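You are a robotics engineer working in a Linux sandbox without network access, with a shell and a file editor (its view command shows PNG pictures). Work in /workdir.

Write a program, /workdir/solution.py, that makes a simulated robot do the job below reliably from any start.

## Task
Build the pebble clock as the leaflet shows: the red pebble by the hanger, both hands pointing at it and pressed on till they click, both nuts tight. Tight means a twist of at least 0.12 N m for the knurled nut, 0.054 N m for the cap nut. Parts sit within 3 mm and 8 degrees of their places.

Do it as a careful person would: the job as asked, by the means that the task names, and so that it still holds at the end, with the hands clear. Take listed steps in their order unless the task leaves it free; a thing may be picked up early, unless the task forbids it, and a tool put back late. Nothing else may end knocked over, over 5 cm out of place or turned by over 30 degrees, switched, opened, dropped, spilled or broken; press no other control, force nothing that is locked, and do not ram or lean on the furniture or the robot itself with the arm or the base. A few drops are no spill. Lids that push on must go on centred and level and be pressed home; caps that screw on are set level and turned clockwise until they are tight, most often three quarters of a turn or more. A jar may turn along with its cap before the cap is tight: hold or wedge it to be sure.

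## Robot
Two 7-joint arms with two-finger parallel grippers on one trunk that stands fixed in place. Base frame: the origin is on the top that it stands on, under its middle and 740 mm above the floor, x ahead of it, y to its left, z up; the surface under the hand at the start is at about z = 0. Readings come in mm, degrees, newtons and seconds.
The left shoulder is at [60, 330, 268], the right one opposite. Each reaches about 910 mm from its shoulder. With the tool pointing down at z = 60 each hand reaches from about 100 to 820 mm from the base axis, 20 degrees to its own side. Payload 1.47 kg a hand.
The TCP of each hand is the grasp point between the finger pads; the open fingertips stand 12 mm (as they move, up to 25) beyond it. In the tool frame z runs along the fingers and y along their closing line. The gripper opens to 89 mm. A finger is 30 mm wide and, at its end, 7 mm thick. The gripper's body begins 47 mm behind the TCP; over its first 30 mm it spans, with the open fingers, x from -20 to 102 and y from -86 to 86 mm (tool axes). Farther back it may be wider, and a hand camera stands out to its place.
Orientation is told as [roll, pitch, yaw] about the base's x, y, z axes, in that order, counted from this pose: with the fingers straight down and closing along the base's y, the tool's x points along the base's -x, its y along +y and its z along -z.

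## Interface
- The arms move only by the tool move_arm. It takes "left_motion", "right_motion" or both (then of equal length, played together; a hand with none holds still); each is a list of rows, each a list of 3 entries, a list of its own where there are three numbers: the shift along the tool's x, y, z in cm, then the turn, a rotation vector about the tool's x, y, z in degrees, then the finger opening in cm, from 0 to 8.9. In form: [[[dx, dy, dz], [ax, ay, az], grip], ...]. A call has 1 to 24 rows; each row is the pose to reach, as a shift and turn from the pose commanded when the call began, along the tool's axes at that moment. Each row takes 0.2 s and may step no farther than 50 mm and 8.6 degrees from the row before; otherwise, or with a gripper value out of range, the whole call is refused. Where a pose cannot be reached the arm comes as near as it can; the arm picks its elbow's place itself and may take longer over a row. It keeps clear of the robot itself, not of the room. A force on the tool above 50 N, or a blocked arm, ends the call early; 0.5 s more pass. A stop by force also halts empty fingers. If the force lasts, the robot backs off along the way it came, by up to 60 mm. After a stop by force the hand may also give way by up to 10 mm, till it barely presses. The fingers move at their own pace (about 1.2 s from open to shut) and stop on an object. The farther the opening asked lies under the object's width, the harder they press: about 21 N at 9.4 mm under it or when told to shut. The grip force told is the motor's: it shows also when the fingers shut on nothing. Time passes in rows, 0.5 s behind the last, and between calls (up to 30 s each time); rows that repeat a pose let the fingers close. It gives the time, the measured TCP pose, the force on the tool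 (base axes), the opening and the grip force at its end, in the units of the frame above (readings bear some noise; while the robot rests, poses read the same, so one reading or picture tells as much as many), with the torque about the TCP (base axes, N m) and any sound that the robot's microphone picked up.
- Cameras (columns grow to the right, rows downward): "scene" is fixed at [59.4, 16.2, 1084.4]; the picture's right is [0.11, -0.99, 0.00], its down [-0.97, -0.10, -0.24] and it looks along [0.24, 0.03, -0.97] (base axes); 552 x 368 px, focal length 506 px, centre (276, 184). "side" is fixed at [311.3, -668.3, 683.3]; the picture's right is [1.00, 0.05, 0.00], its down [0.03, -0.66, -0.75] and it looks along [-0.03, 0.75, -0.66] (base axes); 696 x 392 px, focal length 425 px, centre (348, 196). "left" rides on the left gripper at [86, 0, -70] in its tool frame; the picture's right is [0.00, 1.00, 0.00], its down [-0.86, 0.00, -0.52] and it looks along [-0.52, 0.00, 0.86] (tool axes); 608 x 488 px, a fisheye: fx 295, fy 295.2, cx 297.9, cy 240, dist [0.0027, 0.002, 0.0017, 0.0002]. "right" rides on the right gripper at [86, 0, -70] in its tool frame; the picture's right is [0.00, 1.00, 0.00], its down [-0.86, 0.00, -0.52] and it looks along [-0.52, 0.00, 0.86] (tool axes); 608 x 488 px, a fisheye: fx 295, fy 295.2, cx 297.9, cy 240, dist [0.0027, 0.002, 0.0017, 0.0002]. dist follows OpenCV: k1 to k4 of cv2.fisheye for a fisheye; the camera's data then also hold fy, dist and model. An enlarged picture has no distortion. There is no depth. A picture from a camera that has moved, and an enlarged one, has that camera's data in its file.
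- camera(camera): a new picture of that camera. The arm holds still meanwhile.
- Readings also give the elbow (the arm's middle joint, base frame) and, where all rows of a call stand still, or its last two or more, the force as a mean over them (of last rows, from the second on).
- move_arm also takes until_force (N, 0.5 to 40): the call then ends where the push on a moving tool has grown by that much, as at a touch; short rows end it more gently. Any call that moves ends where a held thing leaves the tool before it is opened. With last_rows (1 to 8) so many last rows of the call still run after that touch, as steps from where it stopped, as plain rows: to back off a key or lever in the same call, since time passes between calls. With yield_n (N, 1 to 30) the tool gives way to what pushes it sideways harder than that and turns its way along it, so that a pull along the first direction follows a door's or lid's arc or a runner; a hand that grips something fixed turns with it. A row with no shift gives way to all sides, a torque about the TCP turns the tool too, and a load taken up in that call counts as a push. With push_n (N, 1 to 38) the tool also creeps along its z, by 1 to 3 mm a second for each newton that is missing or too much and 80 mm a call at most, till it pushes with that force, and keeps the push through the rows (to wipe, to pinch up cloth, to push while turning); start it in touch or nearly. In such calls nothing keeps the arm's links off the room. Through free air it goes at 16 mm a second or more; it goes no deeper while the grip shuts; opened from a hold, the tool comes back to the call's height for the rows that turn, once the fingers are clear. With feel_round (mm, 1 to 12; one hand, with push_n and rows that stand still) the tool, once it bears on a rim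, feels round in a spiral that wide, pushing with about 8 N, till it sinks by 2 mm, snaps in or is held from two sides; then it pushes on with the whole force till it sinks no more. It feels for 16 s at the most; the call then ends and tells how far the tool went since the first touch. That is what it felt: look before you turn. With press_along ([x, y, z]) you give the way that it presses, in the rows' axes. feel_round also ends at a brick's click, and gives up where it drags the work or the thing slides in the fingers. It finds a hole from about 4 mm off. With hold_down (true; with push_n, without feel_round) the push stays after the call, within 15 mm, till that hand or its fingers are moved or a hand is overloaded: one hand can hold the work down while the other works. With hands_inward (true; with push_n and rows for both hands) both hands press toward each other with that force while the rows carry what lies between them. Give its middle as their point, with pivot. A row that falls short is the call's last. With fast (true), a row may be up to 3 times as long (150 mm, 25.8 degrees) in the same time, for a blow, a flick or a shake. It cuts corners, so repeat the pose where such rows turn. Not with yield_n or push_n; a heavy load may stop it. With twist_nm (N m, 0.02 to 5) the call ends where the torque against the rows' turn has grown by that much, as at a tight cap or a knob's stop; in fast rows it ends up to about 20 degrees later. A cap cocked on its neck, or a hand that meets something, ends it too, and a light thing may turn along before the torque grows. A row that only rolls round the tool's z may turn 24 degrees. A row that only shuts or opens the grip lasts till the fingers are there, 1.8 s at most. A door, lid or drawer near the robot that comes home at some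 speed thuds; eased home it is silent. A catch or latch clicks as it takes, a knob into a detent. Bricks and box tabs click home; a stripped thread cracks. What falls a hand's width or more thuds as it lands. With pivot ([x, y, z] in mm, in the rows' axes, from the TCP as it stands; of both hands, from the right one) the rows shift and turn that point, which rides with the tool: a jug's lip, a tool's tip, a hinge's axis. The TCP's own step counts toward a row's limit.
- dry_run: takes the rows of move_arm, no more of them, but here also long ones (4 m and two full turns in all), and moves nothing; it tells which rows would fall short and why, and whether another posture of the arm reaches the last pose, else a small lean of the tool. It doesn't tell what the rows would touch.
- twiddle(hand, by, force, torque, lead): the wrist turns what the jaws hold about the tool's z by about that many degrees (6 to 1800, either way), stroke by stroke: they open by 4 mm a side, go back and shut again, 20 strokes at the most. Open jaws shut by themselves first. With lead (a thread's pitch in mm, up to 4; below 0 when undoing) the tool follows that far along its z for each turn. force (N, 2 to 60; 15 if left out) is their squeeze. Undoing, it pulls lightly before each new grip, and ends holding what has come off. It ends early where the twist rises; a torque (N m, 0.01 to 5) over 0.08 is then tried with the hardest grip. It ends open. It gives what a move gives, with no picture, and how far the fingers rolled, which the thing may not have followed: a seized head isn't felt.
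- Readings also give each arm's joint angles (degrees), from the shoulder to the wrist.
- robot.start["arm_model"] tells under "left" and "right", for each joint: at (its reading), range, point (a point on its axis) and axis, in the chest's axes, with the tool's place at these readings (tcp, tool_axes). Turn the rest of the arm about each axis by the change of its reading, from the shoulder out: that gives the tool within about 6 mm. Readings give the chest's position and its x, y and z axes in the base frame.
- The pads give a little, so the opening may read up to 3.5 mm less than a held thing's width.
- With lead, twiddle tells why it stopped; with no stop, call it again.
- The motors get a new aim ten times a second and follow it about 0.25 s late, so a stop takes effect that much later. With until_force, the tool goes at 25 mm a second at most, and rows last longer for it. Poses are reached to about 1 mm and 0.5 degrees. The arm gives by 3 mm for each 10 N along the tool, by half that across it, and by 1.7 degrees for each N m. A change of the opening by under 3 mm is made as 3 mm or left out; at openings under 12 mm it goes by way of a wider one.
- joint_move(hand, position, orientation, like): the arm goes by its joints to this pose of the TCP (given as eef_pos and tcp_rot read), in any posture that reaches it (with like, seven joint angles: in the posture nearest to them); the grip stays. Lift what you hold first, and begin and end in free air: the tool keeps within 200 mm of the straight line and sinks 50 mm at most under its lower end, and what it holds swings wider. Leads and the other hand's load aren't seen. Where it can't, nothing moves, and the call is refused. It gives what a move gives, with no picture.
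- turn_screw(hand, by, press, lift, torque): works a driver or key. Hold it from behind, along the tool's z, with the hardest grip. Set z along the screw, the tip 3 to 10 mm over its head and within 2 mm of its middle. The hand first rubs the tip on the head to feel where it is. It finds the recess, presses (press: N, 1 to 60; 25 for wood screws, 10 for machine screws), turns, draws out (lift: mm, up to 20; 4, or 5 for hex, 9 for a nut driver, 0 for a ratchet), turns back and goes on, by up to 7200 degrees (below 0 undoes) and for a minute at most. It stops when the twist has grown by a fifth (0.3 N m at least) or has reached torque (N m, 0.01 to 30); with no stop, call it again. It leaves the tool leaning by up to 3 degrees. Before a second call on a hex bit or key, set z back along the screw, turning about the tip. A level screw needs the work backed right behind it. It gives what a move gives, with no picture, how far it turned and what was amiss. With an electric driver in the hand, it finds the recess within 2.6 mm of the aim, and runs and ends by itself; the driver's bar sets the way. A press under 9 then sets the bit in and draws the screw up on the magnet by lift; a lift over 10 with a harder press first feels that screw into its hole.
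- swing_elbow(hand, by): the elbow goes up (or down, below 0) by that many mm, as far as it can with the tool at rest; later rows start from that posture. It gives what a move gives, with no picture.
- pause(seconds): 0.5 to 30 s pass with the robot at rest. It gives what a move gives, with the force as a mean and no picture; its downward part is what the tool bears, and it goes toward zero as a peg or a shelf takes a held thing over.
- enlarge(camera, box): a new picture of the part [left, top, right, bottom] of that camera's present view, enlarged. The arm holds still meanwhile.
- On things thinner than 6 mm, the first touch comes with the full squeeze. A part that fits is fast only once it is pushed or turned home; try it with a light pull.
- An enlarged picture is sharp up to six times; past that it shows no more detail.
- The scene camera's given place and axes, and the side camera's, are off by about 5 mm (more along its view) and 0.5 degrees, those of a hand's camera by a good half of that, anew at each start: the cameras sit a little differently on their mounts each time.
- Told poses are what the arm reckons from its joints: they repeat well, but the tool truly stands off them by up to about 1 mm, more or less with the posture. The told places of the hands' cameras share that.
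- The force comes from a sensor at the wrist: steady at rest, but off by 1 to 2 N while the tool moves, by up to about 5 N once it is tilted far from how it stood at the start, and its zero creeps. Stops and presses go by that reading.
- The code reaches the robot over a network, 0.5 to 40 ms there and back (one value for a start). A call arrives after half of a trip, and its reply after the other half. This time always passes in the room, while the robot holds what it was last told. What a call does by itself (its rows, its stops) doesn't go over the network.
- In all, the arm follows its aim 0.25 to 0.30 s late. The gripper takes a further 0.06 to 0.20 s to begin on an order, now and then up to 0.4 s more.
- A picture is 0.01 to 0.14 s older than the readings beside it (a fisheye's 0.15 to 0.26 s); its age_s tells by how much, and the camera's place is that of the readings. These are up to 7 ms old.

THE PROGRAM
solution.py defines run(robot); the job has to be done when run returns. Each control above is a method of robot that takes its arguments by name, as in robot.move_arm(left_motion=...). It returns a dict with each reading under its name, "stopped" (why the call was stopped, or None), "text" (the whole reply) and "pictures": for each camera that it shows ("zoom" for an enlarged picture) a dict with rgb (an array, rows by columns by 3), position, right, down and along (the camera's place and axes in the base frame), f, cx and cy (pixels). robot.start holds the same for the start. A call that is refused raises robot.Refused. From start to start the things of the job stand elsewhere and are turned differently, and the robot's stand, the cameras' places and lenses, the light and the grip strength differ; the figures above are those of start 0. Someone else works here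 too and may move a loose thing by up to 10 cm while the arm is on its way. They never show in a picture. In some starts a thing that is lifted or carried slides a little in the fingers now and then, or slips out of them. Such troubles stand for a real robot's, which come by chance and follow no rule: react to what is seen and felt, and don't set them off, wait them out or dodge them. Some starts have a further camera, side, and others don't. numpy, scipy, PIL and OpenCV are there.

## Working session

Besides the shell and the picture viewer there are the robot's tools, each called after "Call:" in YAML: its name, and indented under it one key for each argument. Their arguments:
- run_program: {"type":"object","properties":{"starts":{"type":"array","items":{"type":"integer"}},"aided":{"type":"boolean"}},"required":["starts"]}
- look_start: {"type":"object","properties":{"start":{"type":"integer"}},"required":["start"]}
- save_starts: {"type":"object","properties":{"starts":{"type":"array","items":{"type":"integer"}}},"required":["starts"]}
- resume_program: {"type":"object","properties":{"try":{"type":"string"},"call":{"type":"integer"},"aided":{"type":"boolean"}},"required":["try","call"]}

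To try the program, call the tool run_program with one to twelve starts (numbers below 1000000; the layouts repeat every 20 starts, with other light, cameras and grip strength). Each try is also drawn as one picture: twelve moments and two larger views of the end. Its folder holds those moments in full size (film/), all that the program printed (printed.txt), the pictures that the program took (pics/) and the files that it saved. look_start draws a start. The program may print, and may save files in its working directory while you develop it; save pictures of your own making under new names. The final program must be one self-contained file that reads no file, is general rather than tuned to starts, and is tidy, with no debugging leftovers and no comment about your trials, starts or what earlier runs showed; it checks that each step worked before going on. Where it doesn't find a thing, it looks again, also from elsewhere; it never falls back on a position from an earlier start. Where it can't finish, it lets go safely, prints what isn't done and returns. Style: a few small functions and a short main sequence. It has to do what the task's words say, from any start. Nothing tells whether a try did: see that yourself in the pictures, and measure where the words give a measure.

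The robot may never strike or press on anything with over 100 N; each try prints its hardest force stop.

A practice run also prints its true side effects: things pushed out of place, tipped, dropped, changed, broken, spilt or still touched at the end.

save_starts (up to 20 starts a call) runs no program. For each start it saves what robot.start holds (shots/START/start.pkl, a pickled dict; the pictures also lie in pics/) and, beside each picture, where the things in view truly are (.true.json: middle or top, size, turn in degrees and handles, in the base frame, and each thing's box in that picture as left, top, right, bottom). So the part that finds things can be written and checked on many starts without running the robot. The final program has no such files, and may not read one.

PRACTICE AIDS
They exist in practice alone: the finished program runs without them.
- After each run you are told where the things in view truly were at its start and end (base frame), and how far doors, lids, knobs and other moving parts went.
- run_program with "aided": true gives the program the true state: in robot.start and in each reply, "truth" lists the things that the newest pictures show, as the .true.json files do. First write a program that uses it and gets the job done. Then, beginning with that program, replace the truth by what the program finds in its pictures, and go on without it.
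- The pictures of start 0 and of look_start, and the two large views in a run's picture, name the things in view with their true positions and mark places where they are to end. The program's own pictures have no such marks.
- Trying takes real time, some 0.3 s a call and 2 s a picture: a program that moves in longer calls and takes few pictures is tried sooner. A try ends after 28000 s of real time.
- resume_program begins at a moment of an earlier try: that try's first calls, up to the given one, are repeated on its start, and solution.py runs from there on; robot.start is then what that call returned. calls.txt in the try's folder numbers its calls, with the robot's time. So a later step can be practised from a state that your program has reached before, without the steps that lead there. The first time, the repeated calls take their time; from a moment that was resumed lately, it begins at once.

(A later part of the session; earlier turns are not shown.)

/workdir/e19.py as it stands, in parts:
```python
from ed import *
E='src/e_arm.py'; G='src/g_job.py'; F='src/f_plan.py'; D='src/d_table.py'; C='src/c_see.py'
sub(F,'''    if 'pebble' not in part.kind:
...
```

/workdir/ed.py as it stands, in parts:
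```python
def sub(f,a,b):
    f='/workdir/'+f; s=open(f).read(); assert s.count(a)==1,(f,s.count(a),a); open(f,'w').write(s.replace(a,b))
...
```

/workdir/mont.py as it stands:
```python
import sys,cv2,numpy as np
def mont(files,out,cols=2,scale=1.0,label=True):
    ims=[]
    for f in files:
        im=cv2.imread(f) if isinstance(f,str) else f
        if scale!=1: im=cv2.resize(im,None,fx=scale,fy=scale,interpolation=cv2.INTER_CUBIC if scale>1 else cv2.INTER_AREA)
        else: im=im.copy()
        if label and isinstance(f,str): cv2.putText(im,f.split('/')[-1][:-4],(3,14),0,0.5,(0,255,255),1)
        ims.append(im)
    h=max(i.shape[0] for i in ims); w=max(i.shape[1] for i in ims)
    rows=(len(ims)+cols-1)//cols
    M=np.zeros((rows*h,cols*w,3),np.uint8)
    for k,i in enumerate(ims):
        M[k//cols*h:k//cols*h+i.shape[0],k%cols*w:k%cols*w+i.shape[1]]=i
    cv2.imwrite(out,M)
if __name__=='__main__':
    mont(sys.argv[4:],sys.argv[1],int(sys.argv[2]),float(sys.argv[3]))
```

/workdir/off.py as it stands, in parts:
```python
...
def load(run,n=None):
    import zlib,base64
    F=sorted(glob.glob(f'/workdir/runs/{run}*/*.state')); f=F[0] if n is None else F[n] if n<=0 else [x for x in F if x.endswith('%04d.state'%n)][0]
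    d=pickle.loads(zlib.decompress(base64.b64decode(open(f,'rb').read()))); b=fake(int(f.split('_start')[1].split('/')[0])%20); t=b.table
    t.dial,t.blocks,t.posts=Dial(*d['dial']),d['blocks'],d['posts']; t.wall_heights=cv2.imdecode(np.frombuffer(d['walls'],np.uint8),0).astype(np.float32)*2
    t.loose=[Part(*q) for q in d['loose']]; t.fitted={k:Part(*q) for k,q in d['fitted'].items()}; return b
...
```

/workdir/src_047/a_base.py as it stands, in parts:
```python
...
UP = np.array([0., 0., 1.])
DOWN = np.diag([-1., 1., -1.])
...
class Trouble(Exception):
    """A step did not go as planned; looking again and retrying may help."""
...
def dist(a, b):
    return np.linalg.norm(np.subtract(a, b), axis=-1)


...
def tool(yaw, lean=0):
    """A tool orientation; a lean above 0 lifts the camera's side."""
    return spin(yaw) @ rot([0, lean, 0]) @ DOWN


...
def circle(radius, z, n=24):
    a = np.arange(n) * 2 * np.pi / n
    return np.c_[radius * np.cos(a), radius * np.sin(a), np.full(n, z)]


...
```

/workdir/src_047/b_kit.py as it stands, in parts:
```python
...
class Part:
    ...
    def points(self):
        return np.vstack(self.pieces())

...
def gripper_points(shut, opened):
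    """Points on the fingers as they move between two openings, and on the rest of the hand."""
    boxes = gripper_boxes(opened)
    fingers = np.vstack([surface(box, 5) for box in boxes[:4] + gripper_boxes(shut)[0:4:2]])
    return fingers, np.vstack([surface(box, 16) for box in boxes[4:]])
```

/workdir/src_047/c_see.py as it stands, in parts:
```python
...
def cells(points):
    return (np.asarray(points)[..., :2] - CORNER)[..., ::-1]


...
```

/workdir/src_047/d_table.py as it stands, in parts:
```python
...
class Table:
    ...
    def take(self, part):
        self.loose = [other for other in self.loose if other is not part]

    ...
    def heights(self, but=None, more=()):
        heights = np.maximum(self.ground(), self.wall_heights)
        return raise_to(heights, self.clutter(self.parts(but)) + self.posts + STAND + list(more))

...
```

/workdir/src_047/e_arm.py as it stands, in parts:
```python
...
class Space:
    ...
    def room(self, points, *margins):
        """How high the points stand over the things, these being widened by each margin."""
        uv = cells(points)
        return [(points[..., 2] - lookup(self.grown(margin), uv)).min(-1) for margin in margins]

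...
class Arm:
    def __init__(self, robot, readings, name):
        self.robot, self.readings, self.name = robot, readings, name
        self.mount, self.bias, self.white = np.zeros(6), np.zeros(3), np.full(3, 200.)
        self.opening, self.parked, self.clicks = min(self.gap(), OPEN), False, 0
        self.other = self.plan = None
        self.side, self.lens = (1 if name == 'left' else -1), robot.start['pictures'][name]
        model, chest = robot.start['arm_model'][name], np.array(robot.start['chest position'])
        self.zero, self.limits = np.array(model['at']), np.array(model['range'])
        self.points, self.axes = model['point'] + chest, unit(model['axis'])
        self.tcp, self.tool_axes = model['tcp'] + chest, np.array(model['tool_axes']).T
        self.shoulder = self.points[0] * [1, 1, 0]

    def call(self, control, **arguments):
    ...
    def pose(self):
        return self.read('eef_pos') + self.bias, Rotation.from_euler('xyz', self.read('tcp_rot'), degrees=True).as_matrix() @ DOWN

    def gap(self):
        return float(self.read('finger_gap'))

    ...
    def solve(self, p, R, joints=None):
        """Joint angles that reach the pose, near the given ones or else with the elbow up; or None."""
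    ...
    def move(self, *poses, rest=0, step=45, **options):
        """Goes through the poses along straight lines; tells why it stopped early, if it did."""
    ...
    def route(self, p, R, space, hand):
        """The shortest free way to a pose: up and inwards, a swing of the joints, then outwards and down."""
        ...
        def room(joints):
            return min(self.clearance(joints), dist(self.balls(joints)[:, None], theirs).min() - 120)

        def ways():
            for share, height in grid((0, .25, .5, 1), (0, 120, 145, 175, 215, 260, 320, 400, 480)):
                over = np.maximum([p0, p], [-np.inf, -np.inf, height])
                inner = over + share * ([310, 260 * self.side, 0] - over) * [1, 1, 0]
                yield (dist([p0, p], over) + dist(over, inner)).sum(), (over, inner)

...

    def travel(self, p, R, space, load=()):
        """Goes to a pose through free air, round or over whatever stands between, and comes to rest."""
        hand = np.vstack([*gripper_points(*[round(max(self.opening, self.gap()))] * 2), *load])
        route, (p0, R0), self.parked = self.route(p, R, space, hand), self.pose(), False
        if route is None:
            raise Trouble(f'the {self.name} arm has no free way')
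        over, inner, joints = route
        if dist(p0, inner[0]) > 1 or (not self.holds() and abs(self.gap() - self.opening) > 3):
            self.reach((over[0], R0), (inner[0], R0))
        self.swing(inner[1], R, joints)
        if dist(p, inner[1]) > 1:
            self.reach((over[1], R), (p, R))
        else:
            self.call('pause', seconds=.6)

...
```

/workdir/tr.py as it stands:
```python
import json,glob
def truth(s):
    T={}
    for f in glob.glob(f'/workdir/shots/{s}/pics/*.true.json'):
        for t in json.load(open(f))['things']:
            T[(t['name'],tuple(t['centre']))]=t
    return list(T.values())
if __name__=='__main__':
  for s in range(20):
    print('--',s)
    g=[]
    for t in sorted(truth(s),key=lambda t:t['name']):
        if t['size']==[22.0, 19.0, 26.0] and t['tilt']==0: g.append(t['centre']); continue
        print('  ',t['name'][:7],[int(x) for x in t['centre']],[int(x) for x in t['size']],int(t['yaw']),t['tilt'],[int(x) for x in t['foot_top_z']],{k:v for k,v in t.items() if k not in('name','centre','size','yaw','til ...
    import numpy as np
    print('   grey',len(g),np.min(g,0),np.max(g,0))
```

```bash
cd /workdir && cat dev.py off.py mk.sh ed.py; ls runs/051_start82 | head -40; tail -30 runs/051_start82/calls.txt
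```

```text
# ======================= development harness
import re, zlib, base64, time, traceback, contextlib, pickle
_T0=time.time(); _S=dict(truth={},n=0,clock=0)
def _f(x,k=1): return np.round(np.asarray(x,float),k).tolist()
def _log(*a): print('%4d %5d'%(time.time()-_T0,_S['clock']),*a,flush=True)
def _part(q): return None if q is None else '%s %s t%.0f h%.0f'%(q.kind[:6],_f(q.p),q.tilt(),heading(q.R[:,0] if q.tilt()<5 or 'hand' in q.kind else q.R[:,2]))
def _true(q):
    T=_S.get('now') or []
    if q is None or not T: return ''
    c=q.p+q.R@({'hour hand':[15.4,0,0],'minute hand':[23.4,0,0]}.get(q.kind,[0,0,0]) if 'pebble' not in q.kind else [0,0,(SHAPES[q.kind][0][:,2].max()-19)/2])
    t=min(T,key=lambda t:dist(t['centre'],c))
    return '| true d%s t%s y%s'%(_f(c-t['centre']),t['tilt'],t['yaw']) if dist(t['centre'],c)<25 else '| true none'
def _wrap(owner,name,after=None,before=None):
    old=owner[name] if isinstance(owner,dict) else getattr(owner,name)
    def new(*a,**k):
        t=time.time()
        if before: before(*a,**k)
        r=old(*a,**k); _S['dt']=time.time()-t
        if after: after(r,*a,**k)
        return r
    if isinstance(owner,dict): owner[name]=new
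    else: setattr(owner,name,new)
def _held(r,arm):
    p,R=arm.pose(); k=_S.get('kind','')
    T=[t for t in r.get('truth') or [] if k and 'pebble' not in k and k.split()[0] in t['name']]
    return '[z%s t%s y%s]'%(T[0]['centre'][2],T[0]['tilt'],T[0]['yaw']) if T else ''
def _call(r,arm,control,**k):
    _S['n']+=1; _S['clock']=r.get('clock',_S['clock'])
    if r.get('truth'): _S['now']=r['truth']
    if control=='enlarge': return
    if control=='pause': return
    if control=='joint_move' and abs(arm.read('joint angles')-k['like']).max()<25 and not r['stopped'] and not VERBOSE and 'leant' not in r['text']: return
    if abs(arm.read('joint angles')[2])>80 or control=='joint_move': _log('   q #%d'%_S['n'],control,arm.name[0],_f(arm.read('joint angles'),0),_f(arm.pose()[0],0))
    o={a:(round(b,2) if isinstance(b,float) else b) for a,b in k.items() if 'motion' not in a and a not in('press_along','hand','position','orientation','force','torque','lead')}
    ex=[re.sub(r'stops so far.*|stopped in row (\d+) \(\w+ hand\):',lambda m:'STOP'+m[1] if m[1] else '',l.replace('the force on the tool changed by as much as was asked','touch').split('; the comm')[0].replace('tool went since the first touch',''))[:70] for l in r['text'].split('\n') if not l.startswith(('left_','right_','chest','clock','left joints','right joints'))]
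    rows=k.get(arm.name+'_motion',[])
    if o or ex or VERBOSE or (rows and rows[-1][2]!=_S.get('g') and len(rows)==1):
        _log('   #%d'%_S['n'],arm.name[0],len(rows),o,_f(arm.pose()[0]),_f(arm.read('tcp_rot'),0),'F',_f(arm.read('ft_force')),'g%.1f/%.0f'%(arm.gap(),arm.read('grip_force')),_held(r,arm),*ex)
    if rows: _S['g']=rows[-1][2]
def _look(v,arm,point,radius): _S.setdefault('views',[]).append(v); _S['views']=_S['views'][-8:]; v.n=_S['n']; v.pose,v.gap=arm.pose(),arm.gap()
def _outline(r,view,colour,near,reach): view.mask,view.hid,view.planes=view.colour(colour),view.hidden,r
def _save(tag,views,parts):
    ims=[]
    for v in views:
        im=v.rgb[:,:,::-1].astype(np.uint8).copy()
        if hasattr(v,'hid'):
            im[v.hid]=im[v.hid]*.75+(40,0,0); cv2.drawContours(im,contours(v.mask&~v.hid),-1,(0,255,0),1)
        for q,c in zip(parts,((0,0,255),(255,255,0))):
            if q is not None:
                cv2.drawContours(im,contours(v.cover(q.pieces())),-1,c,1)
        ims.append(cv2.resize(im,(608,608)))
    if ims: cv2.imwrite('%04d_%s.jpg'%(_S['n'],tag.replace(' ','_')),np.hstack(ims),[1,85])
def _dump(tag,views,**more):
    D=[dict(rgb=cv2.imencode('.png',v.rgb.round().astype(np.uint8))[1],f=v.f,c=v.centre,p=v.p,A=v.A,pose=v.pose,gap=v.gap,white=v.arm.white,hid=getattr(v,'hid',None)) for v in views]
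    pickle.dump((D,more),open('%04d_%s.pk'%(_S['n'],tag.replace(' ','_')),'wb'))
def _tab(t): return dict(dial=(*t.dial.p[:2],t.dial.yaw,t.dial.p[2]),blocks=t.blocks,posts=t.posts,parts=[(q.kind,q.p,q.R) for q in t.parts()])
def _pre_locate(s,colour,near): _S['views']=[]; _S['scores']=[]; _S['kinds']=s.table.lacking(colour)
def _locate(r,s,colour,near):
    _log('locate',colour,_f(near,0),len(_S['views']),_S['views'] and _S['views'][0].arm.name[0],_S['scores'][-3:],'->',_part(r),_true(r),'%.0fs'%_S['dt']); _save('loc',_S['views'],[r])
    if DUMP or r is None or len(_S['views'])>3 or (r.tilt()>1): _dump('loc',_S['views'],colour=colour,near=near,truth=_S.get('now'),table=_tab(s.table),kinds=_S['kinds'])
def _inspect(r,s,arm,part,axes,give,*a,**k):
    v=_S['views'][-1]; q,sc=_S.pop('follow',(None,0))
    _log(' inspect #%d'%_S['n'],_part(part),'n',len(v.planes),'sc %.2f'%sc,'fill %.2f'%_S.pop('fill',-1),'OK' if r else 'NO',q and ('d',_f((q.p-part.p)@axes),_f(rotvec(q.R@part.R.T)@axes,0)),_true(q or part)); _save('ins',[v],[q,part])
    if r is None or DUMP: _dump('ins',[v],part=(part.kind,part.p,part.R),axes=axes,give=give,truth=_S.get('now'),table=_tab(s.table))
def _hold(h,piece):
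    b=h.pieces()[piece]; return min(min(15-abs(c[0]),TIP-c[2]) for c in [b[abs(b[:,1]-s)<.4].mean(0) for s in (b[:,1].min(),b[:,1].max())])
def _plan(p,arms,table,part,seats,noise,others=()):
    if p is None: return _log('PLAN none',_part(part),_S.pop('costs',0))
    h=part.within(p.pick,p.grasp.R); _S['kind']=part.kind
    _log('PLAN',_part(part),p.arm.name[0],'yaw %.0f lean %.0f roll %.0f'%(heading(p.grasp.R[:,1])-90,p.grasp.lean,np.degrees(np.arcsin(p.grasp.R[2,1]))),'off %.1f depth %.1f w %.1f'%(h.p[0],TIP-h.p[2],p.grasp.width),'hold %.1f'%_hold(h,p.grasp.piece),'->',p.seat and _f(p.seat[1:],0),_f(p.place,0),'yaw %.0f tip %.0f'%(heading(p.R[:,1])-90,angle(p.R[:,2],-UP)),'t%.0f short %.1f'%(h.moved(p.place,p.R).tilt(),p.short),'cost',_S.pop('costs',0),'%.1fs'%_S['dt'])
def _dial(r,s,arm=None):
    d=s.table.dial; T=[t for t in _S.get('now') or [] if 'dial' in t['name']]
    _log(' dial',_f(d.p),'%.1f'%d.yaw,T and ('true',_f(np.array(T[0]['centre'])-14.5*spin(T[0]['yaw']+90)[:,0])[:2],T[0]['yaw']+90))
_G=globals()
_wrap(Arm,'route',lambda r,arm,p,R,*a:(r is None or dist(r[0],r[1]).max()>1) and _log('   route',arm.name[0],_f(arm.pose()[0],0),_f(p,0),r and _f(r[1],0)))
_wrap(Arm,'swing',None,lambda arm,p,R,joints,splits=3:splits<3 and _log('   half',splits,arm.name[0],_f(arm.read('joint angles'),0),_f(joints,0),_f(p,0)))
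_ls=least_squares
def least_squares(f,x,**k):
    r=_ls(f,x,**k)
    if len(x)==10: _log(' resid %.2f %.2f'%(np.median(abs(r.fun)),np.percentile(abs(r.fun),90)))
    return r
_wrap(Arm,'call',_call); _wrap(Arm,'look',_look); _wrap(_G,'outline',_outline); _wrap(Scout,'locate',_locate,_pre_locate); _wrap(Scout,'inspect',_inspect)
_wrap(_G,'recognise',lambda r,kind,*a:_S['scores'].append((kind[:3],round(float(r[1]),2),round(float(r[2]),2))))
_wrap(_G,'follow',lambda r,*a:_S.update(follow=r)); _wrap(_G,'filled',lambda r,*a:_S.update(fill=r)); _wrap(_G,'plan_part',_plan)
_wrap(_G,'plan_move',lambda r,*a:_S.setdefault('costs',[]).append(round(float(r[0]),1)))
_wrap(Scout,'sight_dial',_dial,lambda s,arm:None); _wrap(Scout,'calibrate',lambda r,s,arm:(_log('cal',arm.name,_f(arm.mount,2),_f(arm.bias[2],2)),_dial(r,s)))
_wrap(Table,'strays',lambda r,t,views:(_log('strays',len(r),'loose',len(t.loose),'fitted',len(t.fitted)),_save('survey',views,[]),DUMP and _dump('survey',views,table=_tab(t),walls=cv2.imencode('.png',(t.wall_heights/2).astype(np.uint8))[1])))
_wrap(Table,'fit',lambda r,t,part,seat:_log('FITTED',_part(part),len(t.fitted)))
_wrap(_G,'refine_dial',lambda r,d,views,*a,**k:r is None and (_save('nodial',views,[]),_dump('nodial',views,dial=(*d.p[:2],d.yaw,d.p[2]))))
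def _state(b):
    t=b.table; P=lambda q:(q.kind,q.p,q.R)
    d=dict(arms=[(a.mount,a.bias,a.white,a.opening,a.parked) for a in b.arms],dial=(*t.dial.p[:2],t.dial.yaw,t.dial.p[2]),blocks=t.blocks,posts=t.posts,
           walls=cv2.imencode('.png',np.ceil(t.wall_heights/2).astype(np.uint8))[1].tobytes(),loose=[P(q) for q in t.loose],fitted={k:P(q) for k,q in t.fitted.items()})
    open('%04d.state'%_S['n'],'wb').write(base64.b64encode(zlib.compress(pickle.dumps(d)))); _log('state',_S['n'])
_wrap(Builder,'advance',None,_state)
def _restore(b,shift):
    d=pickle.loads(zlib.decompress(base64.b64decode(STATE))); t=b.table; Scout.survey=_survey; b.calibrated=True
    for a,x in zip(b.arms,d['arms']): a.mount,a.bias,a.white,a.opening,a.parked=x
    t.dial,t.blocks,t.posts=Dial(*d['dial']),d['blocks'],d['posts']; t.wall_heights=cv2.imdecode(np.frombuffer(d['walls'],np.uint8),0).astype(np.float32)*2
    t.loose=[Part(*q) for q in d['loose']]; t.fitted={k:Part(*q) for k,q in d['fitted'].items()}
_survey=Scout.survey
if STATE: Scout.survey=_restore; _S['n']=N0
false=False; MODEL={"left": {"at": [55.75, -46.75, -31.26, 127.56, -22.36, 94.25, -148.51], "range": [[-175.0, 175.0], [-116.0, 118.0], [-175.0, 175.0], [-3.0, 181.0], [-175.0, 175.0], [-95.0, 178.0], [-175.0, 175.0]], "point": [[60.0, 330.0, 0.0], [60.0, 330.0, 0.0], [-60.1, 506.4, 200.8], [-20.3, 496.3, 233.5], [281.9, 346.4, 331.0], [281.9, 346.4, 331.0], [347.0, 306.8, 234.1]], "axis": [[0.0, 0.0, -1.0], [0.8266, 0.5628, 0.0], [0.4099, -0.602, -0.6852], [0.5065, 0.775, -0.378], [-0.8512, 0.5193, -0.0758], [0.5207, 0.8537, 0.0015], [-0.0023, -0.0004, 1.0]], "slides": [false, false, false, false, false, false, false], "tcp": [347.4, 306.9, 84.3], "tool_axes": [[-1.0, -0.0019, -0.0023], [-0.0019, 1.0, 0.0004], [0.0023, 0.0004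, -1.0]]}, "right": {"at": [9.88, 23.09, 29.1, 82.55, -11.18, 77.3, -140.46], "range": [[-175.0, 175.0], [-116.0, 118.0], [-175.0, 175.0], [-3.0, 181.0], [-175.0, 175.0], [-95.0, 178.0], [-175.0, 175.0]], "point": [[60.0, -330.0, 0.0], [60.0, -330.0, 0.0], [173.2, -310.3, 269.6], [210.4, -277.9, 251.6], [490.7, -66.4, 250.2], [490.7, -66.4, 250.2], [549.2, -18.0, 153.2]], "axis": [[0.0, 0.0, 1.0], [-0.1716, 0.9852, 0.0], [0.3863, 0.0673, 0.9199], [-0.5907, 0.784, 0.1907], [0.7525, 0.6206, -0.2204], [-0.6359, 0.7717, 0.0017], [-0.0015, 0.0009, -1.0]], "slides": [false, false, false, false, false, false, false], "tcp": [549.0, -17.8, 3.4], "tool_axes": [[-1.0, 0.0008, 0.0015], [0.0008, 1.0, 0.0009], [-0.0015, 0.0009, -1.0]]}}
_wrap(Builder,'gauge',lambda r,*a:_log(' gauge',_f(r)))
_run=run
def run(robot):
    if 'left' not in robot.start['pictures']:
        for c in ('left','right'): robot.start['pictures'][c]=robot.camera(camera=c)['pictures'][c]
        _S['n']+=2
        robot.start.setdefault('arm_model',MODEL)
    if ONLY:
        keep=[[s for s in step if ONLY(s)] for step in STEPS]
        Table.open_seats=lambda t:next(filter(None,([s for s in st if s not in t.fitted] for st in keep)),[])
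    if SKIP_GREY:
        g=Scout.gather; Scout.gather=lambda s,strays:g(s,[x for x in strays if x[1][1]<190])
    with open('log.txt','w') as f, contextlib.redirect_stdout(f):
        try: _run(robot)
        except Exception: traceback.print_exc(file=f)
        _log('end')
    L=open('log.txt').read().split('\n')
    print('\n'.join(['%s x%d'%(l[:110].replace('Looking again: ',''),L.count(l)) for l in dict.fromkeys(L) if l.startswith(('Looking','Not done','The clock','Traceback','While'))]+L[-2:]))
_adv=Builder.advance
def _advance(b):
    _S['adv']=_S.get('adv',0)+1
    if _S['adv']>globals().get('STOP',999): raise KeyboardInterrupt
    return _adv(b)
Builder.advance=_advance
_run0=_run
def _run(robot):
    try: _run0(robot)
    except KeyboardInterrupt: pass
import glob,pickle,time,sys
exec(''.join(open(f).read() for f in sorted(glob.glob('/workdir/src/[a-g]_*.py'))))
from tr import truth
from mont import mont
class FA:
    def __init__(s): s.mount=np.zeros(6); s.bias=np.zeros(3); s.white=np.full(3,200.)
    def pose(s): return s._p
    def gap(s): return s._g
def old(f,arm,gap=88.8):
    d=pickle.load(open(f,'rb')); arm._p=d['pose']; arm._g=gap; A=d['A']
    return View(dict(rgb=d['rgb'],f=d['f'],cx=d['c'][0],cy=d['c'][1],position=d['p'],right=A[:,0],down=A[:,1],along=A[:,2]),arm)
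def white(views,dial):
    for a in set(v.arm for v in views): whiten(a,dial,views)
def fake(s):
    r=SimpleNamespace(start=pickle.load(open(f'shots/{s}/start.pkl','rb')),Refused=KeyError); return Builder(r)
def undump(f):
    D,more=pickle.load(open(f,'rb')); V=[]
    for d in D:
        v=View.__new__(View); a=FA(); a.white=d['white']; v.arm=a; v.rgb=(d['rgb'] if d['rgb'].ndim==3 else cv2.imdecode(d['rgb'],1)).astype(np.float32); v.shape=v.rgb.shape[:2]; v.f=d['f']; v.centre=d['c']; v.p=d['p']; v.A=d['A']; v.pose=d['pose']; v.gap=d['gap']; v.hid=d['hid']; v.told=(v.p,v.A); v.dial=v.walls=np.ones(v.shape,bool); v.hidden=v.cover([grid(*box)@v.pose[1].T+v.pose[0] for box in gripper_boxes(v.gap)[:7]]); V.append(v)
    return V,more
def draw(v,parts=(),mask=None):
    im=v.rgb[:,:,::-1].astype(np.uint8).copy()
    if mask is not None: cv2.drawContours(im,contours(mask),-1,(0,255,0),1)
    for q in parts:
        cv2.drawContours(im,contours(v.cover(q.pieces())),-1,(0,0,255),1)
    return im

def untab(d):
    t=Table(); t.dial=Dial(*d['dial']); t.blocks=d['blocks']; t.posts=d['posts']; t.loose=[Part(*x) for x in d['parts']]; return t
def load(run,n=None):
    import zlib,base64
    F=sorted(glob.glob(f'/workdir/runs/{run}*/*.state')); f=F[0] if n is None else F[n] if n<=0 else [x for x in F if x.endswith('%04d.state'%n)][0]
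    d=pickle.loads(zlib.decompress(base64.b64decode(open(f,'rb').read()))); b=fake(int(f.split('_start')[1].split('/')[0])%20); t=b.table
    t.dial,t.blocks,t.posts=Dial(*d['dial']),d['blocks'],d['posts']; t.wall_heights=cv2.imdecode(np.frombuffer(d['walls'],np.uint8),0).astype(np.float32)*2
    t.loose=[Part(*q) for q in d['loose']]; t.fitted={k:Part(*q) for k,q in d['fitted'].items()}; return b
_pm=plan_move; COST=[]
def plan_move(*a):
    r=_pm(*a); COST.append(round(float(r[0]),1)); return r
def show(p):
    c=COST[:]; COST.clear()
    if p is None: return print('  none',c)
    h=p.part.within(p.pick,p.grasp.R); b=h.pieces()[p.grasp.piece]; hold=min(min(15-abs(c[0]),TIP-c[2]) for c in [b[abs(b[:,1]-s)<.4].mean(0) for s in (b[:,1].min(),b[:,1].max())])
    q=p.arm.solve(p.place,p.R)
    print('  ',p.part.kind[:6],p.part.p.round(),'t%.0f'%p.part.tilt(),p.arm.name[0],'yaw %.0f lean %.0f off %.1f dep %.1f hold %.1f'%(heading(p.grasp.R[:,1])-90,p.grasp.lean,h.p[0],TIP-h.p[2],hold),'PEG' if p.grasp.piece else 'seat' if p.seat else 'rest',p.place.round(),'t%.0f'%h.moved(p.place,p.R).tilt(),c,q.round() if p.grasp.piece else '')
def plan(b,part):
    seats=[s for st in STEPS for s in st if s[0]==part.kind and s not in b.table.fitted]; t=time.time()
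    p=plan_part(b.arms,b.table,part,seats,b.noise); show(p)
    if p and p.grasp.piece:
        held=part.within(p.pick,p.grasp.R); sol=[grid(*box)@p.R.T+p.place for box in gripper_boxes(6)]; b.table.take(part)
        show(plan_part([p.arm.other],b.table,held.moved(p.place,p.R),seats,b.noise,sol)); b.table.loose.append(part)
    return p

def first_survey(run):
    import json,zlib,base64
    d=glob.glob(f'/workdir/runs/{run}')[0]; st=pickle.loads(zlib.decompress(base64.b64decode(open(sorted(glob.glob(d+'/*.state'))[0],'rb').read())))
    arms=[FA(),FA()]
    for a,x in zip(arms,st['arms']): a.mount,a.bias,a.white=x[:3]
    V=[]
    for k,z in enumerate(sorted(glob.glob(d+'/pics/*_zoom.json'),key=lambda s:int(s.split('/')[-1].split('_')[0]))[:8]):
        c=json.load(open(z)); c['rgb']=cv2.imread(z[:-4]+'png')[:,:,::-1]; a=arms[k//4]
        A=np.array([c['right'],c['down'],c['along']]).T
        # the tool pose is only roughly known from the picture: hide the lower rim
        a.solids=lambda:[]; v=View(c,a); v.hidden[-36:]=True; V.append(v)
    return V,Dial(*st['dial']),arms
#!/bin/bash
# mk.sh -> clean solution.py;  mk.sh dev [opts] [RUNPREFIX NNNN] -> with harness (and a saved state)
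cd /workdir
cat src/[a-g]_*.py > solution.py
if [ "$1" = dev ]; then printf '\nVERBOSE=False; ONLY=None; SKIP_GREY=False; DUMP=False; STATE=None\n%s\n' "$2" >> solution.py
  if [ -n "$3" ]; then printf 'N0=%d; STATE="%s"\n' $((10#$4)) "$(cat runs/$3*/$(printf %04d $((10#$4))).state)" >> solution.py; fi
  cat dev.py >> solution.py; fi
python3 -c "import runpy; runpy.run_path('solution.py')" && wc -l solution.py
def sub(f,a,b):
    f='/workdir/'+f; s=open(f).read(); assert s.count(a)==1,(f,s.count(a),a); open(f,'w').write(s.replace(a,b))
def cut(f,a,b,new):
    f='/workdir/'+f; s=open(f).read(); assert s.count(a)==1,(f,s.count(a),a); i=s.index(a); j=s.index(b,i) if b else len(s); open(f,'w').write(s[:i]+new+s[j:])
0087_survey.jpg
0099_loc.jpg
0099_loc.pk
0111_loc.jpg
0111_loc.pk
0125_loc.jpg
0125_loc.pk
0134_loc.jpg
0144_loc.jpg
0154_loc.jpg
0163_loc.jpg
0173_loc.jpg
0183_loc.jpg
0192.state
0192_loc.jpg
0198_ins.jpg
0210_ins.jpg
0239.state
0239_ins.jpg
0243_ins.jpg
calls.txt
film
film.png
log.txt
pics
printed.txt
solution.py
230 394.7 s move_arm
231 395.9 s move_arm
232 434.0 s twiddle
233 435.1 s move_arm
234 436.2 s move_arm
235 482.6 s twiddle
236 483.3 s move_arm
237 484.5 s move_arm
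238 484.5 s enlarge
239 484.6 s enlarge
240 487.8 s move_arm
241 489.2 s joint_move
242 490.5 s move_arm
243 490.6 s enlarge
244 491.8 s move_arm
245 493.0 s move_arm
246 494.1 s move_arm
247 495.2 s move_arm
248 498.6 s move_arm
249 499.7 s move_arm
250 503.3 s move_arm
251 505.8 s move_arm
252 508.6 s joint_move
253 510.3 s move_arm
254 515.2 s move_arm
255 516.9 s move_arm
256 518.0 s move_arm
257 519.6 s move_arm
258 520.7 s move_arm
259 522.2 s move_arm
```

```bash
cd /workdir && grep -n "q #25" runs/051_start82/log.txt | cut -c1-200; cat > t49.py <<'E'
from off import *
b=load('051_start82',239); arm=b.arms[0]
part=[q for q in b.table.loose if q.kind=='hour hand'][0]; b.table.take(part)
p0=np.array([406,447,106.]); R0=Rotation.from_euler('xyz',[45,0,-152],degrees=True).as_matrix()@DOWN
now=arm.solve(p0,R0); print(now)
arm.readings.update({'left_eef_pos':p0,'left_tcp_rot':[45,0,-152],'left_joint angles':now})
o=arm.other; o.readings['right_joint angles']=o.solve(np.array([260,-560,300.]),tool(-180))
space=b.space(arm); hand=np.vstack(gripper_points(89,89))
pts=hand@R0.T+p0; print(space.room(pts,6,18), pts[:,2].min())
hand2=np.vstack(gripper_points(18,18)); pts=hand2@R0.T+p0; print(space.room(pts,6,18), pts[:,2].min())
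for h in (120,145,175,215,260,320,400,480):
    q=np.r_[p0[:2],h]; print(h,arm.solve(q,R0,now), space.room(hand@R0.T+q,6,18))
print(arm.route(np.array([225,186,330.]),tool(0,15),space,hand))
E
python3 t49.py
```

```text
[-39.52213297   1.8100737   -1.80084852 143.41096963  52.07047763
  60.83898025 -50.54554161]
[np.float64(-7.951533137039931), np.float64(-122.57956205976018)] 60.983349340881695
[np.float64(40.592724864350686), np.float64(-122.57956205976018)] 77.15004332758886
120 [-39.78862318  -0.40473162  -1.81580468 143.32258301  50.82366498
  62.33693941 -48.54307343] [np.float64(6.048466862960069), np.float64(-108.57956205976018)]
145 [-40.25576348  -3.95462851  -1.84424681 142.66629653  48.89816012
  65.23802482 -45.1522486 ] [np.float64(31.04846686296007), np.float64(-83.57956205976018)]
175 [-40.79021748  -7.78168618  -1.88645019 141.43706786  46.89995222
  68.84558022 -41.3022619 ] [np.float64(61.04846686296008), np.float64(-53.57956205976018)]
215 [-41.42942985 -11.98516644  -1.96732217 138.97828618  44.83031772
  73.77107335 -36.60094654] [np.float64(101.04846686296008), np.float64(-13.579562059760178)]
260 [-42.03672303 -15.53694462  -2.10800673 135.0890182   43.14902902
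  79.51930574 -31.63282453] [np.float64(146.04846686296008), np.float64(31.42043794023982)]
320 [-42.87673996 -18.31590954  -2.17393389 128.37936547  41.97787696
  87.02276038 -25.71605052] [np.float64(206.04846686296008), np.float64(91.42043794023982)]
400 [-43.91018956 -18.92588928  -2.27224806 116.85926702  41.89785668
  96.7862045  -18.40985993] [np.float64(286.0484668629601), np.float64(171.42043794023982)]
480 [-44.90911325 -16.31468519  -2.46426842 102.33508694  43.37901192
 106.4006623  -11.0878192 ] [np.float64(366.0484668629601), np.float64(251.42043794023982)]
(array([[406., 447., 260.],
       [225., 186., 330.]]), array([[406., 447., 260.],
       [225., 186., 330.]]), array([  32.77853737,  -40.43870834,   -0.66101676,  133.36923448,
          7.63994466,   99.74061055, -147.19858849]))
```

```bash
cd /workdir && cat > solution.py <<'E'
def run(robot):
    s=robot.start
    for k in s:
        if 'left' in k or 'right' in k: print(k,s[k])
E
ls runs/051_start82/film runs/051_start82/pics | tail -30; sed -n '/#258/,$p' runs/051_start82/log.txt | cut -c1-200 | head -20
```

```text
194_zoom.json
194_zoom.png
198_zoom.json
198_zoom.png
202_zoom.json
202_zoom.png
207_zoom.json
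207_zoom.png
210_zoom.json
210_zoom.png
213_zoom.json
213_zoom.png
217_zoom.json
217_zoom.png
220_zoom.json
220_zoom.png
223_zoom.json
223_zoom.png
230_zoom.json
230_zoom.png
242_zoom.json
242_zoom.png
243_zoom.json
243_zoom.png
276_zoom.json
276_zoom.png
277_zoom.json
277_zoom.png
281_zoom.json
281_zoom.png
 552   520    #258 l 1 {} [442.5, 378.2, 29.9] [45.0, 0.0, -152.0] F [-1.6, 1.6, 1.4] g17.6/0 [z5.0 t0 y-67.0]
 555   522    route l [406.0, 447.0, 106.0] [461.0, 410.0, 115.0] None
Looking again: the left arm has no free way
 558   522    route l [406.0, 447.0, 106.0] [225.0, 186.0, 330.0] None
Looking again: the left arm has no free way
 559   522    route l [406.0, 447.0, 106.0] [193.0, 110.0, 330.0] None
Looking again: the left arm has no free way
 562   522    route l [406.0, 447.0, 106.0] [258.0, 86.0, 330.0] None
Looking again: the left arm has no free way
 564   522    route l [406.0, 447.0, 106.0] [268.0, 171.0, 330.0] None
Looking again: the left arm has no free way
 566   522    route l [406.0, 447.0, 106.0] [201.0, 154.0, 330.0] None
Looking again: the left arm has no free way
 567   522    route l [406.0, 447.0, 106.0] [213.0, 86.0, 330.0] None
Looking again: the left arm has no free way
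 569   522    route l [406.0, 447.0, 106.0] [275.0, 127.0, 330.0] None
Looking again: the left arm has no free way
 570   522    route l [406.0, 447.0, 106.0] [241.0, 186.0, 330.0] None
Looking again: the left arm has no free way
 570   522    route l [406.0, 447.0, 106.0] [260.0, 560.0, 300.0] None
```

Call:
resume_program:
  try: "051_start82"
  call: 259

```text
start 82: the program ran to its end; ended at 522 s after 0 calls; force stops 0; side effects: none; picture: runs/052_start82/film.png
truly, at the start (base frame, mm): clock dial middle [237.0, 38.0, 33.0], turned -82.0 degrees; pegged pebble middle [299.0, -200.0, 24.0], turned -152.0 degrees; pegged pebble middle [217.0, 367.0, 23.0], turned 85.0 degrees; pegged pebble middle [216.0, 311.0, 23.0], turned -156.0 degrees; pegged pebble middle [299.0, -260.0, 24.0], turned 14.0 degrees; pegged pebble middle [216.0, 255.0, 23.0], turned 42.0 degrees; pegged pebble middle [273.0, 366.0, 23.0], turned -130.0 degrees; pegged pebble middle [321.0, -154.0, 22.0], turned -167.0 degrees; pegged pebble middle [272.0, 310.0, 23.0], turned -137.0 degrees; pegged pebble middle [272.0, 254.0, 23.0], turned 128.0 degrees; pegged pebble middle [430.0, -249.0, 14.0], turned -26.0 degrees; pegged pebble middle [329.0, 366.0, 23.0], turned 176.0 degrees; pegged pebble middle [328.0, 310.0, 23.0], turned -178.0 degrees; knurled nut middle [240.0, -208.0, 18.0], turned 90.0 degrees; hour hand middle [185.0, -123.0, 6.0], turned -2.0 degrees; minute hand middle [184.0, -389.0, 5.0], turned 136.0 degrees
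truly, at the end (base frame, mm): clock dial middle [237.0, 38.0, 33.0], turned -82.0 degrees; pegged pebble middle [299.0, -200.0, 24.0], turned -152.0 degrees; pegged pebble middle [217.0, 367.0, 23.0], turned 85.0 degrees; pegged pebble middle [216.0, 311.0, 23.0], turned -156.0 degrees; pegged pebble middle [299.0, -260.0, 24.0], turned 14.0 degrees; pegged pebble middle [216.0, 255.0, 23.0], turned 42.0 degrees; pegged pebble middle [273.0, 366.0, 23.0], turned -130.0 degrees; pegged pebble middle [321.0, -154.0, 22.0], turned -167.0 degrees; pegged pebble middle [272.0, 310.0, 23.0], turned -137.0 degrees; pegged pebble middle [272.0, 254.0, 23.0], turned 128.0 degrees; pegged pebble middle [430.0, -249.0, 14.0], turned -26.0 degrees; pegged pebble middle [329.0, 366.0, 23.0], turned 176.0 degrees; pegged pebble middle [328.0, 310.0, 23.0], turned -178.0 degrees; knurled nut middle [223.0, 36.0, 38.0], turned 80.0 degrees; hour hand middle [472.0, 355.0, 5.0], turned -67.0 degrees; minute hand middle [184.0, -389.0, 5.0], turned 136.0 degrees
left_eef_pos [406.0, 447.2, 106.2]
left_tcp_rot [45.2, 0.1, -152.3]
left_ft_force [-1.8, 1.6, 1.5]
left_mean force [-2.26, 1.56, 1.78]
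left_moment [-0.05, -0.11, 0.06]
left_finger_gap 17.6
left_grip_force 0.0
left_joint angles [-31.2, 2.1, -10.2, 143.1, 52.2, 61.4, -51.0]
left_elbow [107.9, 370.0, 558.8]
right_eef_pos [260.4, -560.1, 299.7]
right_tcp_rot [-0.1, 0.1, 180.0]
right_ft_force [0.1, -0.8, -0.2]
right_mean force [0.23, -0.76, -0.18]
right_moment [0.13, 0.01, 0.01]
right_finger_gap 88.8
right_grip_force 0.0
right_joint angles [-46.5, -34.3, -1.9, 135.9, -1.0, 78.4, -47.9]
right_elbow [-25.0, -243.0, 539.9]
left joints allow a turn about the tool's z of [120.0, -220.0]
```

```bash
cd /workdir && cat > t49.py <<'E'
from off import *
b=load('051_start82',239); arm=b.arms[0]
part=[q for q in b.table.loose if q.kind=='hour hand'][0]; b.table.take(part)
p0=np.array([406,447.2,106.2]); R0=Rotation.from_euler('xyz',[45.2,.1,-152.3],degrees=True).as_matrix()@DOWN
now=np.array([-31.2, 2.1, -10.2, 143.1, 52.2, 61.4, -51.0])
arm.readings.update({'left_eef_pos':p0,'left_tcp_rot':[45.2,.1,-152.3],'left_joint angles':now})
o=arm.other; o.readings['right_joint angles']=np.array([-46.5, -34.3, -1.9, 135.9, -1.0, 78.4, -47.9])
space=b.space(arm); hand=np.vstack(gripper_points(89,89))
pts=hand@R0.T+p0; print(space.room(pts,6,18), pts[:,2].min())
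for h in (120,145,175,215,260,320,400,480):
    q=np.r_[p0[:2],h]; print(h,arm.solve(q,R0,now).round(), space.room(hand@R0.T+q,6,18))
print(arm.route(np.array([225,186,330.]),tool(0,15),space,hand))
H=b.table.heights()
im=cv2.applyColorMap(np.uint8(np.clip(H,0,255)),cv2.COLORMAP_JET)
for u in cells(pts): cv2.circle(im,(int(u[0]),int(u[1])),1,(255,255,255),-1)
cv2.imwrite('/tmp/m.png',im)
E
python3 t49.py
```

```text
[np.float64(-112.84760671571138), np.float64(-123.09681597745089)] 61.05954603660423
120 [-32.  -0. -10. 143.  51.  63. -49.] [np.float64(-99.04760671571137), np.float64(-109.29681597745093)]
145 [-32.  -4. -10. 143.  48.  65. -45.] [np.float64(-74.04760671571137), np.float64(-84.29681597745093)]
175 [-32.  -8. -10. 141.  46.  68. -41.] [np.float64(-44.04760671571137), np.float64(-54.29681597745093)]
215 [-33. -12. -10. 139.  44.  73. -36.] [np.float64(-4.0476067157113675), np.float64(-14.296815977450933)]
260 [-33. -16. -11. 135.  42.  78. -31.] [np.float64(40.95239328428863), np.float64(30.703184022549067)]
320 [-33. -19. -11. 129.  40.  85. -24.] [np.float64(100.95239328428863), np.float64(90.70318402254907)]
400 [-34. -19. -11. 117.  40.  95. -17.] [np.float64(180.95239328428863), np.float64(170.70318402254907)]
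480 [-34. -17. -11. 103.  41. 105. -10.] [np.float64(260.95239328428863), np.float64(250.70318402254907)]
(array([[406. , 447.2, 260. ],
       [225. , 186. , 330. ]]), array([[406. , 447.2, 260. ],
       [225. , 186. , 330. ]]), array([  32.77853737,  -40.43870834,   -0.66101676,  133.36923448,
          7.63994466,   99.74061055, -147.19858849]))
```

View /tmp/m.png

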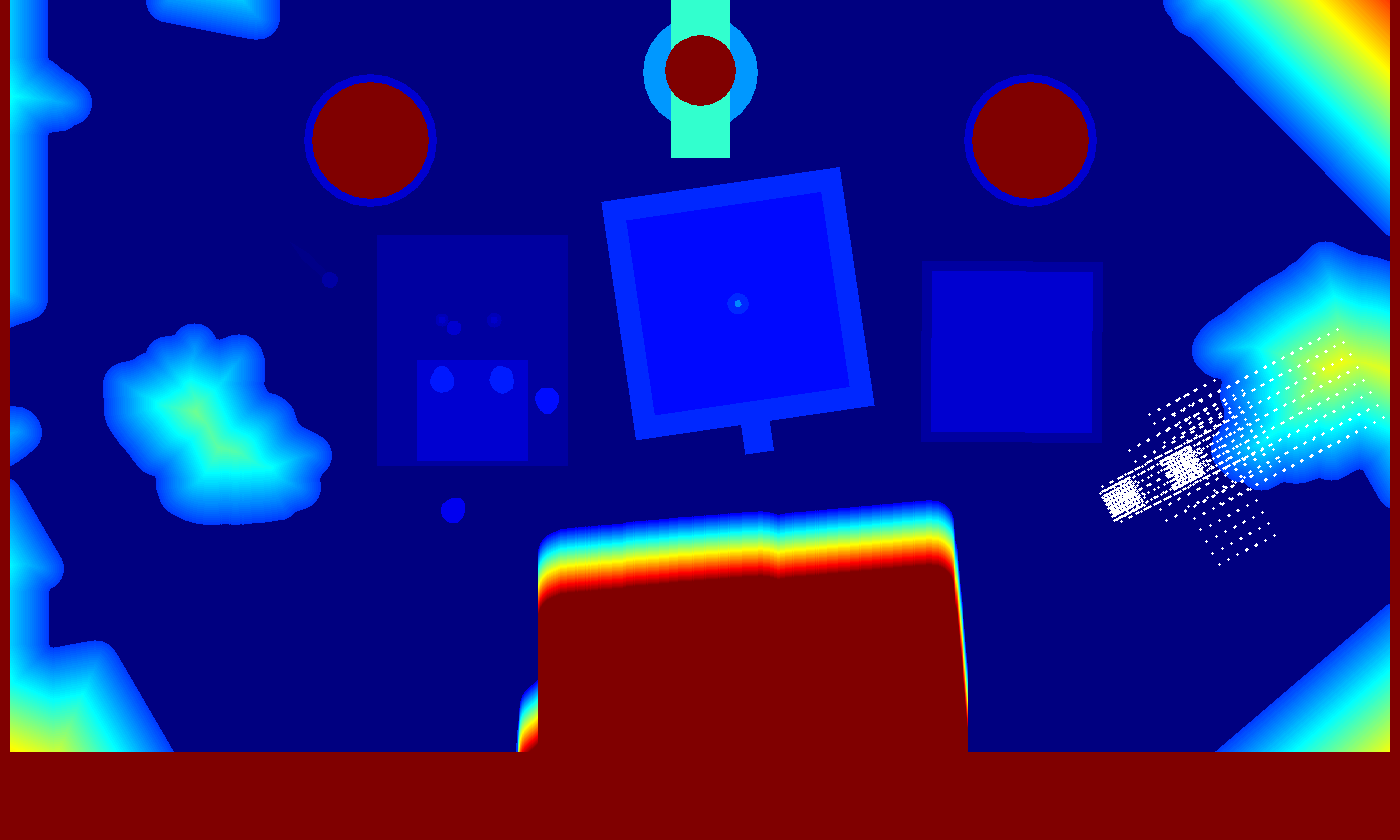

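```bash
cd /workdir && cat > e35.py <<'E'
from ed import *
sub('src/e_arm.py','''    def travel(self, p, R, space, load=()):
        """Goes to a pose through free air, round or over whatever stands between, and comes to rest."""
        hand = np.vstack([*gripper_points(*[round(max(self.opening, self.gap()))] * 2), *load])
        route, (p0, R0), self.parked = self.route(p, R, space, hand), self.pose(), False
        if route is None:
            raise Trouble(f'the {self.name} arm has no free way')
        over, inner, joints = route
''','''    def withdraw(self, space, hand):
        """Backs out of a tight place, up and to the side with the most room."""
        p, R = self.pose()
        q = max(p + circle(45, 45, 8), key=lambda q: min(space.room(hand @ R.T + q, 18)[0], 30) - dist(q, self.home) / 5)
        self.move((p + 15 * UP, R), (q, R), until_force=4)

    def travel(self, p, R, space, load=()):
        """Goes to a pose through free air, round or over whatever stands between, and comes to rest."""
        hand = np.vstack([*gripper_points(*[round(max(self.opening, self.gap()))] * 2), *load])
        route = self.route(p, R, space, hand)
        if route is None and self.pose()[0][2] < self.home[2]:
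            self.withdraw(space, hand)
            route = self.route(p, R, space, hand)
        if route is None:
            raise Trouble(f'the {self.name} arm has no free way')
        (over, inner, joints), (p0, R0), self.parked = route, self.pose(), False
''')
sub('src/e_arm.py','''        self.shoulder = self.points[0] * [1, 1, 0]
''','''        self.shoulder, self.home = self.points[0] * [1, 1, 0], np.array([310, 260 * self.side, 420.])
''')
sub('src/e_arm.py','''inner = over + share * ([310, 260 * self.side, 0] - over) * [1, 1, 0]''','''inner = over + share * (self.home - over) * [1, 1, 0]''')
sub('dev.py','np.ceil(t.wall_heights/2).astype(np.uint8))[1].tobytes()','np.ceil(t.wall_heights/2).clip(0,255).astype(np.uint8))[1].tobytes()')
E
python3 e35.py && ./mk.sh dev "ONLY=lambda s:'hand' in s[0] or 'knurled' in s[0]; SKIP_GREY=True; STOP=7"
```

```text
1784 solution.py
```

Call:
run_program:
  starts: [82,162]
  aided: true

```text
start 82: the program ran to its end; ended at 769 s after 397 calls; force stops 0; side effects: none; picture: runs/053_start82/film.png
truly, at the start (base frame, mm): clock dial middle [237.0, 38.0, 33.0], turned -82.0 degrees; pegged pebble middle [299.0, -200.0, 24.0], turned -152.0 degrees; pegged pebble middle [217.0, 367.0, 23.0], turned 85.0 degrees; pegged pebble middle [216.0, 311.0, 23.0], turned -156.0 degrees; pegged pebble middle [299.0, -260.0, 24.0], turned 14.0 degrees; pegged pebble middle [216.0, 255.0, 23.0], turned 42.0 degrees; pegged pebble middle [273.0, 366.0, 23.0], turned -130.0 degrees; pegged pebble middle [321.0, -154.0, 22.0], turned -167.0 degrees; pegged pebble middle [272.0, 310.0, 23.0], turned -137.0 degrees; pegged pebble middle [272.0, 254.0, 23.0], turned 128.0 degrees; pegged pebble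 middle [430.0, -249.0, 14.0], turned -26.0 degrees; pegged pebble middle [329.0, 366.0, 23.0], turned 176.0 degrees; pegged pebble middle [328.0, 310.0, 23.0], turned -178.0 degrees; knurled nut middle [240.0, -208.0, 18.0], turned 90.0 degrees; hour hand middle [185.0, -123.0, 6.0], turned -2.0 degrees; minute hand middle [184.0, -389.0, 5.0], turned 136.0 degrees
truly, at the end (base frame, mm): clock dial middle [238.0, 41.0, 33.0], turned -82.0 degrees; pegged pebble middle [299.0, -200.0, 24.0], turned -152.0 degrees; pegged pebble middle [217.0, 367.0, 23.0], turned 85.0 degrees; pegged pebble middle [216.0, 311.0, 23.0], turned -156.0 degrees; pegged pebble middle [299.0, -260.0, 24.0], turned 14.0 degrees; pegged pebble middle [216.0, 255.0, 23.0], turned 42.0 degrees; pegged pebble middle [273.0, 366.0, 23.0], turned -130.0 degrees; pegged pebble middle [321.0, -154.0, 22.0], turned -167.0 degrees; pegged pebble middle [272.0, 310.0, 23.0], turned -137.0 degrees; pegged pebble middle [272.0, 254.0, 23.0], turned 128.0 degrees; pegged pebble middle [430.0, -249.0, 14.0], turned -26.0 degrees; pegged pebble middle [329.0, 366.0, 23.0], turned 176.0 degrees; pegged pebble middle [328.0, 310.0, 23.0], turned -178.0 degrees; knurled nut middle [224.0, 39.0, 38.0], turned 84.0 degrees; hour hand middle [239.0, 40.0, 48.0], turned -83.0 degrees; minute hand middle [247.0, 41.0, 57.0], turned -84.0 degrees
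Not done: red pebble, grey pebble, grey pebble, black pebble, grey pebble, grey pebble, black pebble, grey peb x1
 662   768 end

start 162: the program ran to its end; ended at 703 s after 370 calls; force stops 0; side effects: none; picture: runs/053_start162/film.png
truly, at the start (base frame, mm): clock dial middle [237.0, 38.0, 33.0], turned -82.0 degrees; pegged pebble middle [299.0, -200.0, 24.0], turned -152.0 degrees; pegged pebble middle [217.0, 367.0, 23.0], turned 85.0 degrees; pegged pebble middle [216.0, 311.0, 23.0], turned -156.0 degrees; pegged pebble middle [299.0, -260.0, 24.0], turned 14.0 degrees; pegged pebble middle [216.0, 255.0, 23.0], turned 42.0 degrees; pegged pebble middle [273.0, 366.0, 23.0], turned -130.0 degrees; pegged pebble middle [321.0, -154.0, 22.0], turned -167.0 degrees; pegged pebble middle [272.0, 310.0, 23.0], turned -137.0 degrees; pegged pebble middle [272.0, 254.0, 23.0], turned 128.0 degrees; pegged pebble middle [430.0, -249.0, 14.0], turned -26.0 degrees; pegged pebble middle [329.0, 366.0, 23.0], turned 176.0 degrees; pegged pebble middle [328.0, 310.0, 23.0], turned -178.0 degrees; knurled nut middle [240.0, -208.0, 18.0], turned 90.0 degrees; hour hand middle [185.0, -123.0, 6.0], turned -2.0 degrees; minute hand middle [184.0, -389.0, 5.0], turned 136.0 degrees
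truly, at the end (base frame, mm): clock dial middle [237.0, 38.0, 33.0], turned -82.0 degrees; pegged pebble middle [299.0, -200.0, 24.0], turned -152.0 degrees; pegged pebble middle [217.0, 367.0, 23.0], turned 85.0 degrees; pegged pebble middle [216.0, 311.0, 23.0], turned -156.0 degrees; pegged pebble middle [299.0, -260.0, 24.0], turned 14.0 degrees; pegged pebble middle [216.0, 255.0, 23.0], turned 42.0 degrees; pegged pebble middle [273.0, 366.0, 23.0], turned -130.0 degrees; pegged pebble middle [321.0, -154.0, 22.0], turned -167.0 degrees; pegged pebble middle [272.0, 310.0, 23.0], turned -137.0 degrees; pegged pebble middle [272.0, 254.0, 23.0], turned 128.0 degrees; pegged pebble middle [430.0, -249.0, 14.0], turned -26.0 degrees; pegged pebble middle [329.0, 366.0, 23.0], turned 176.0 degrees; pegged pebble middle [328.0, 310.0, 23.0], turned -178.0 degrees; knurled nut middle [223.0, 36.0, 38.0], turned 64.0 degrees; hour hand middle [238.0, 38.0, 48.0], turned -81.0 degrees; minute hand middle [246.0, 39.0, 57.0], turned -82.0 degrees
Not done: red pebble, grey pebble, grey pebble, black pebble, grey pebble, grey pebble, black pebble, grey peb x1
 605   703 end
```

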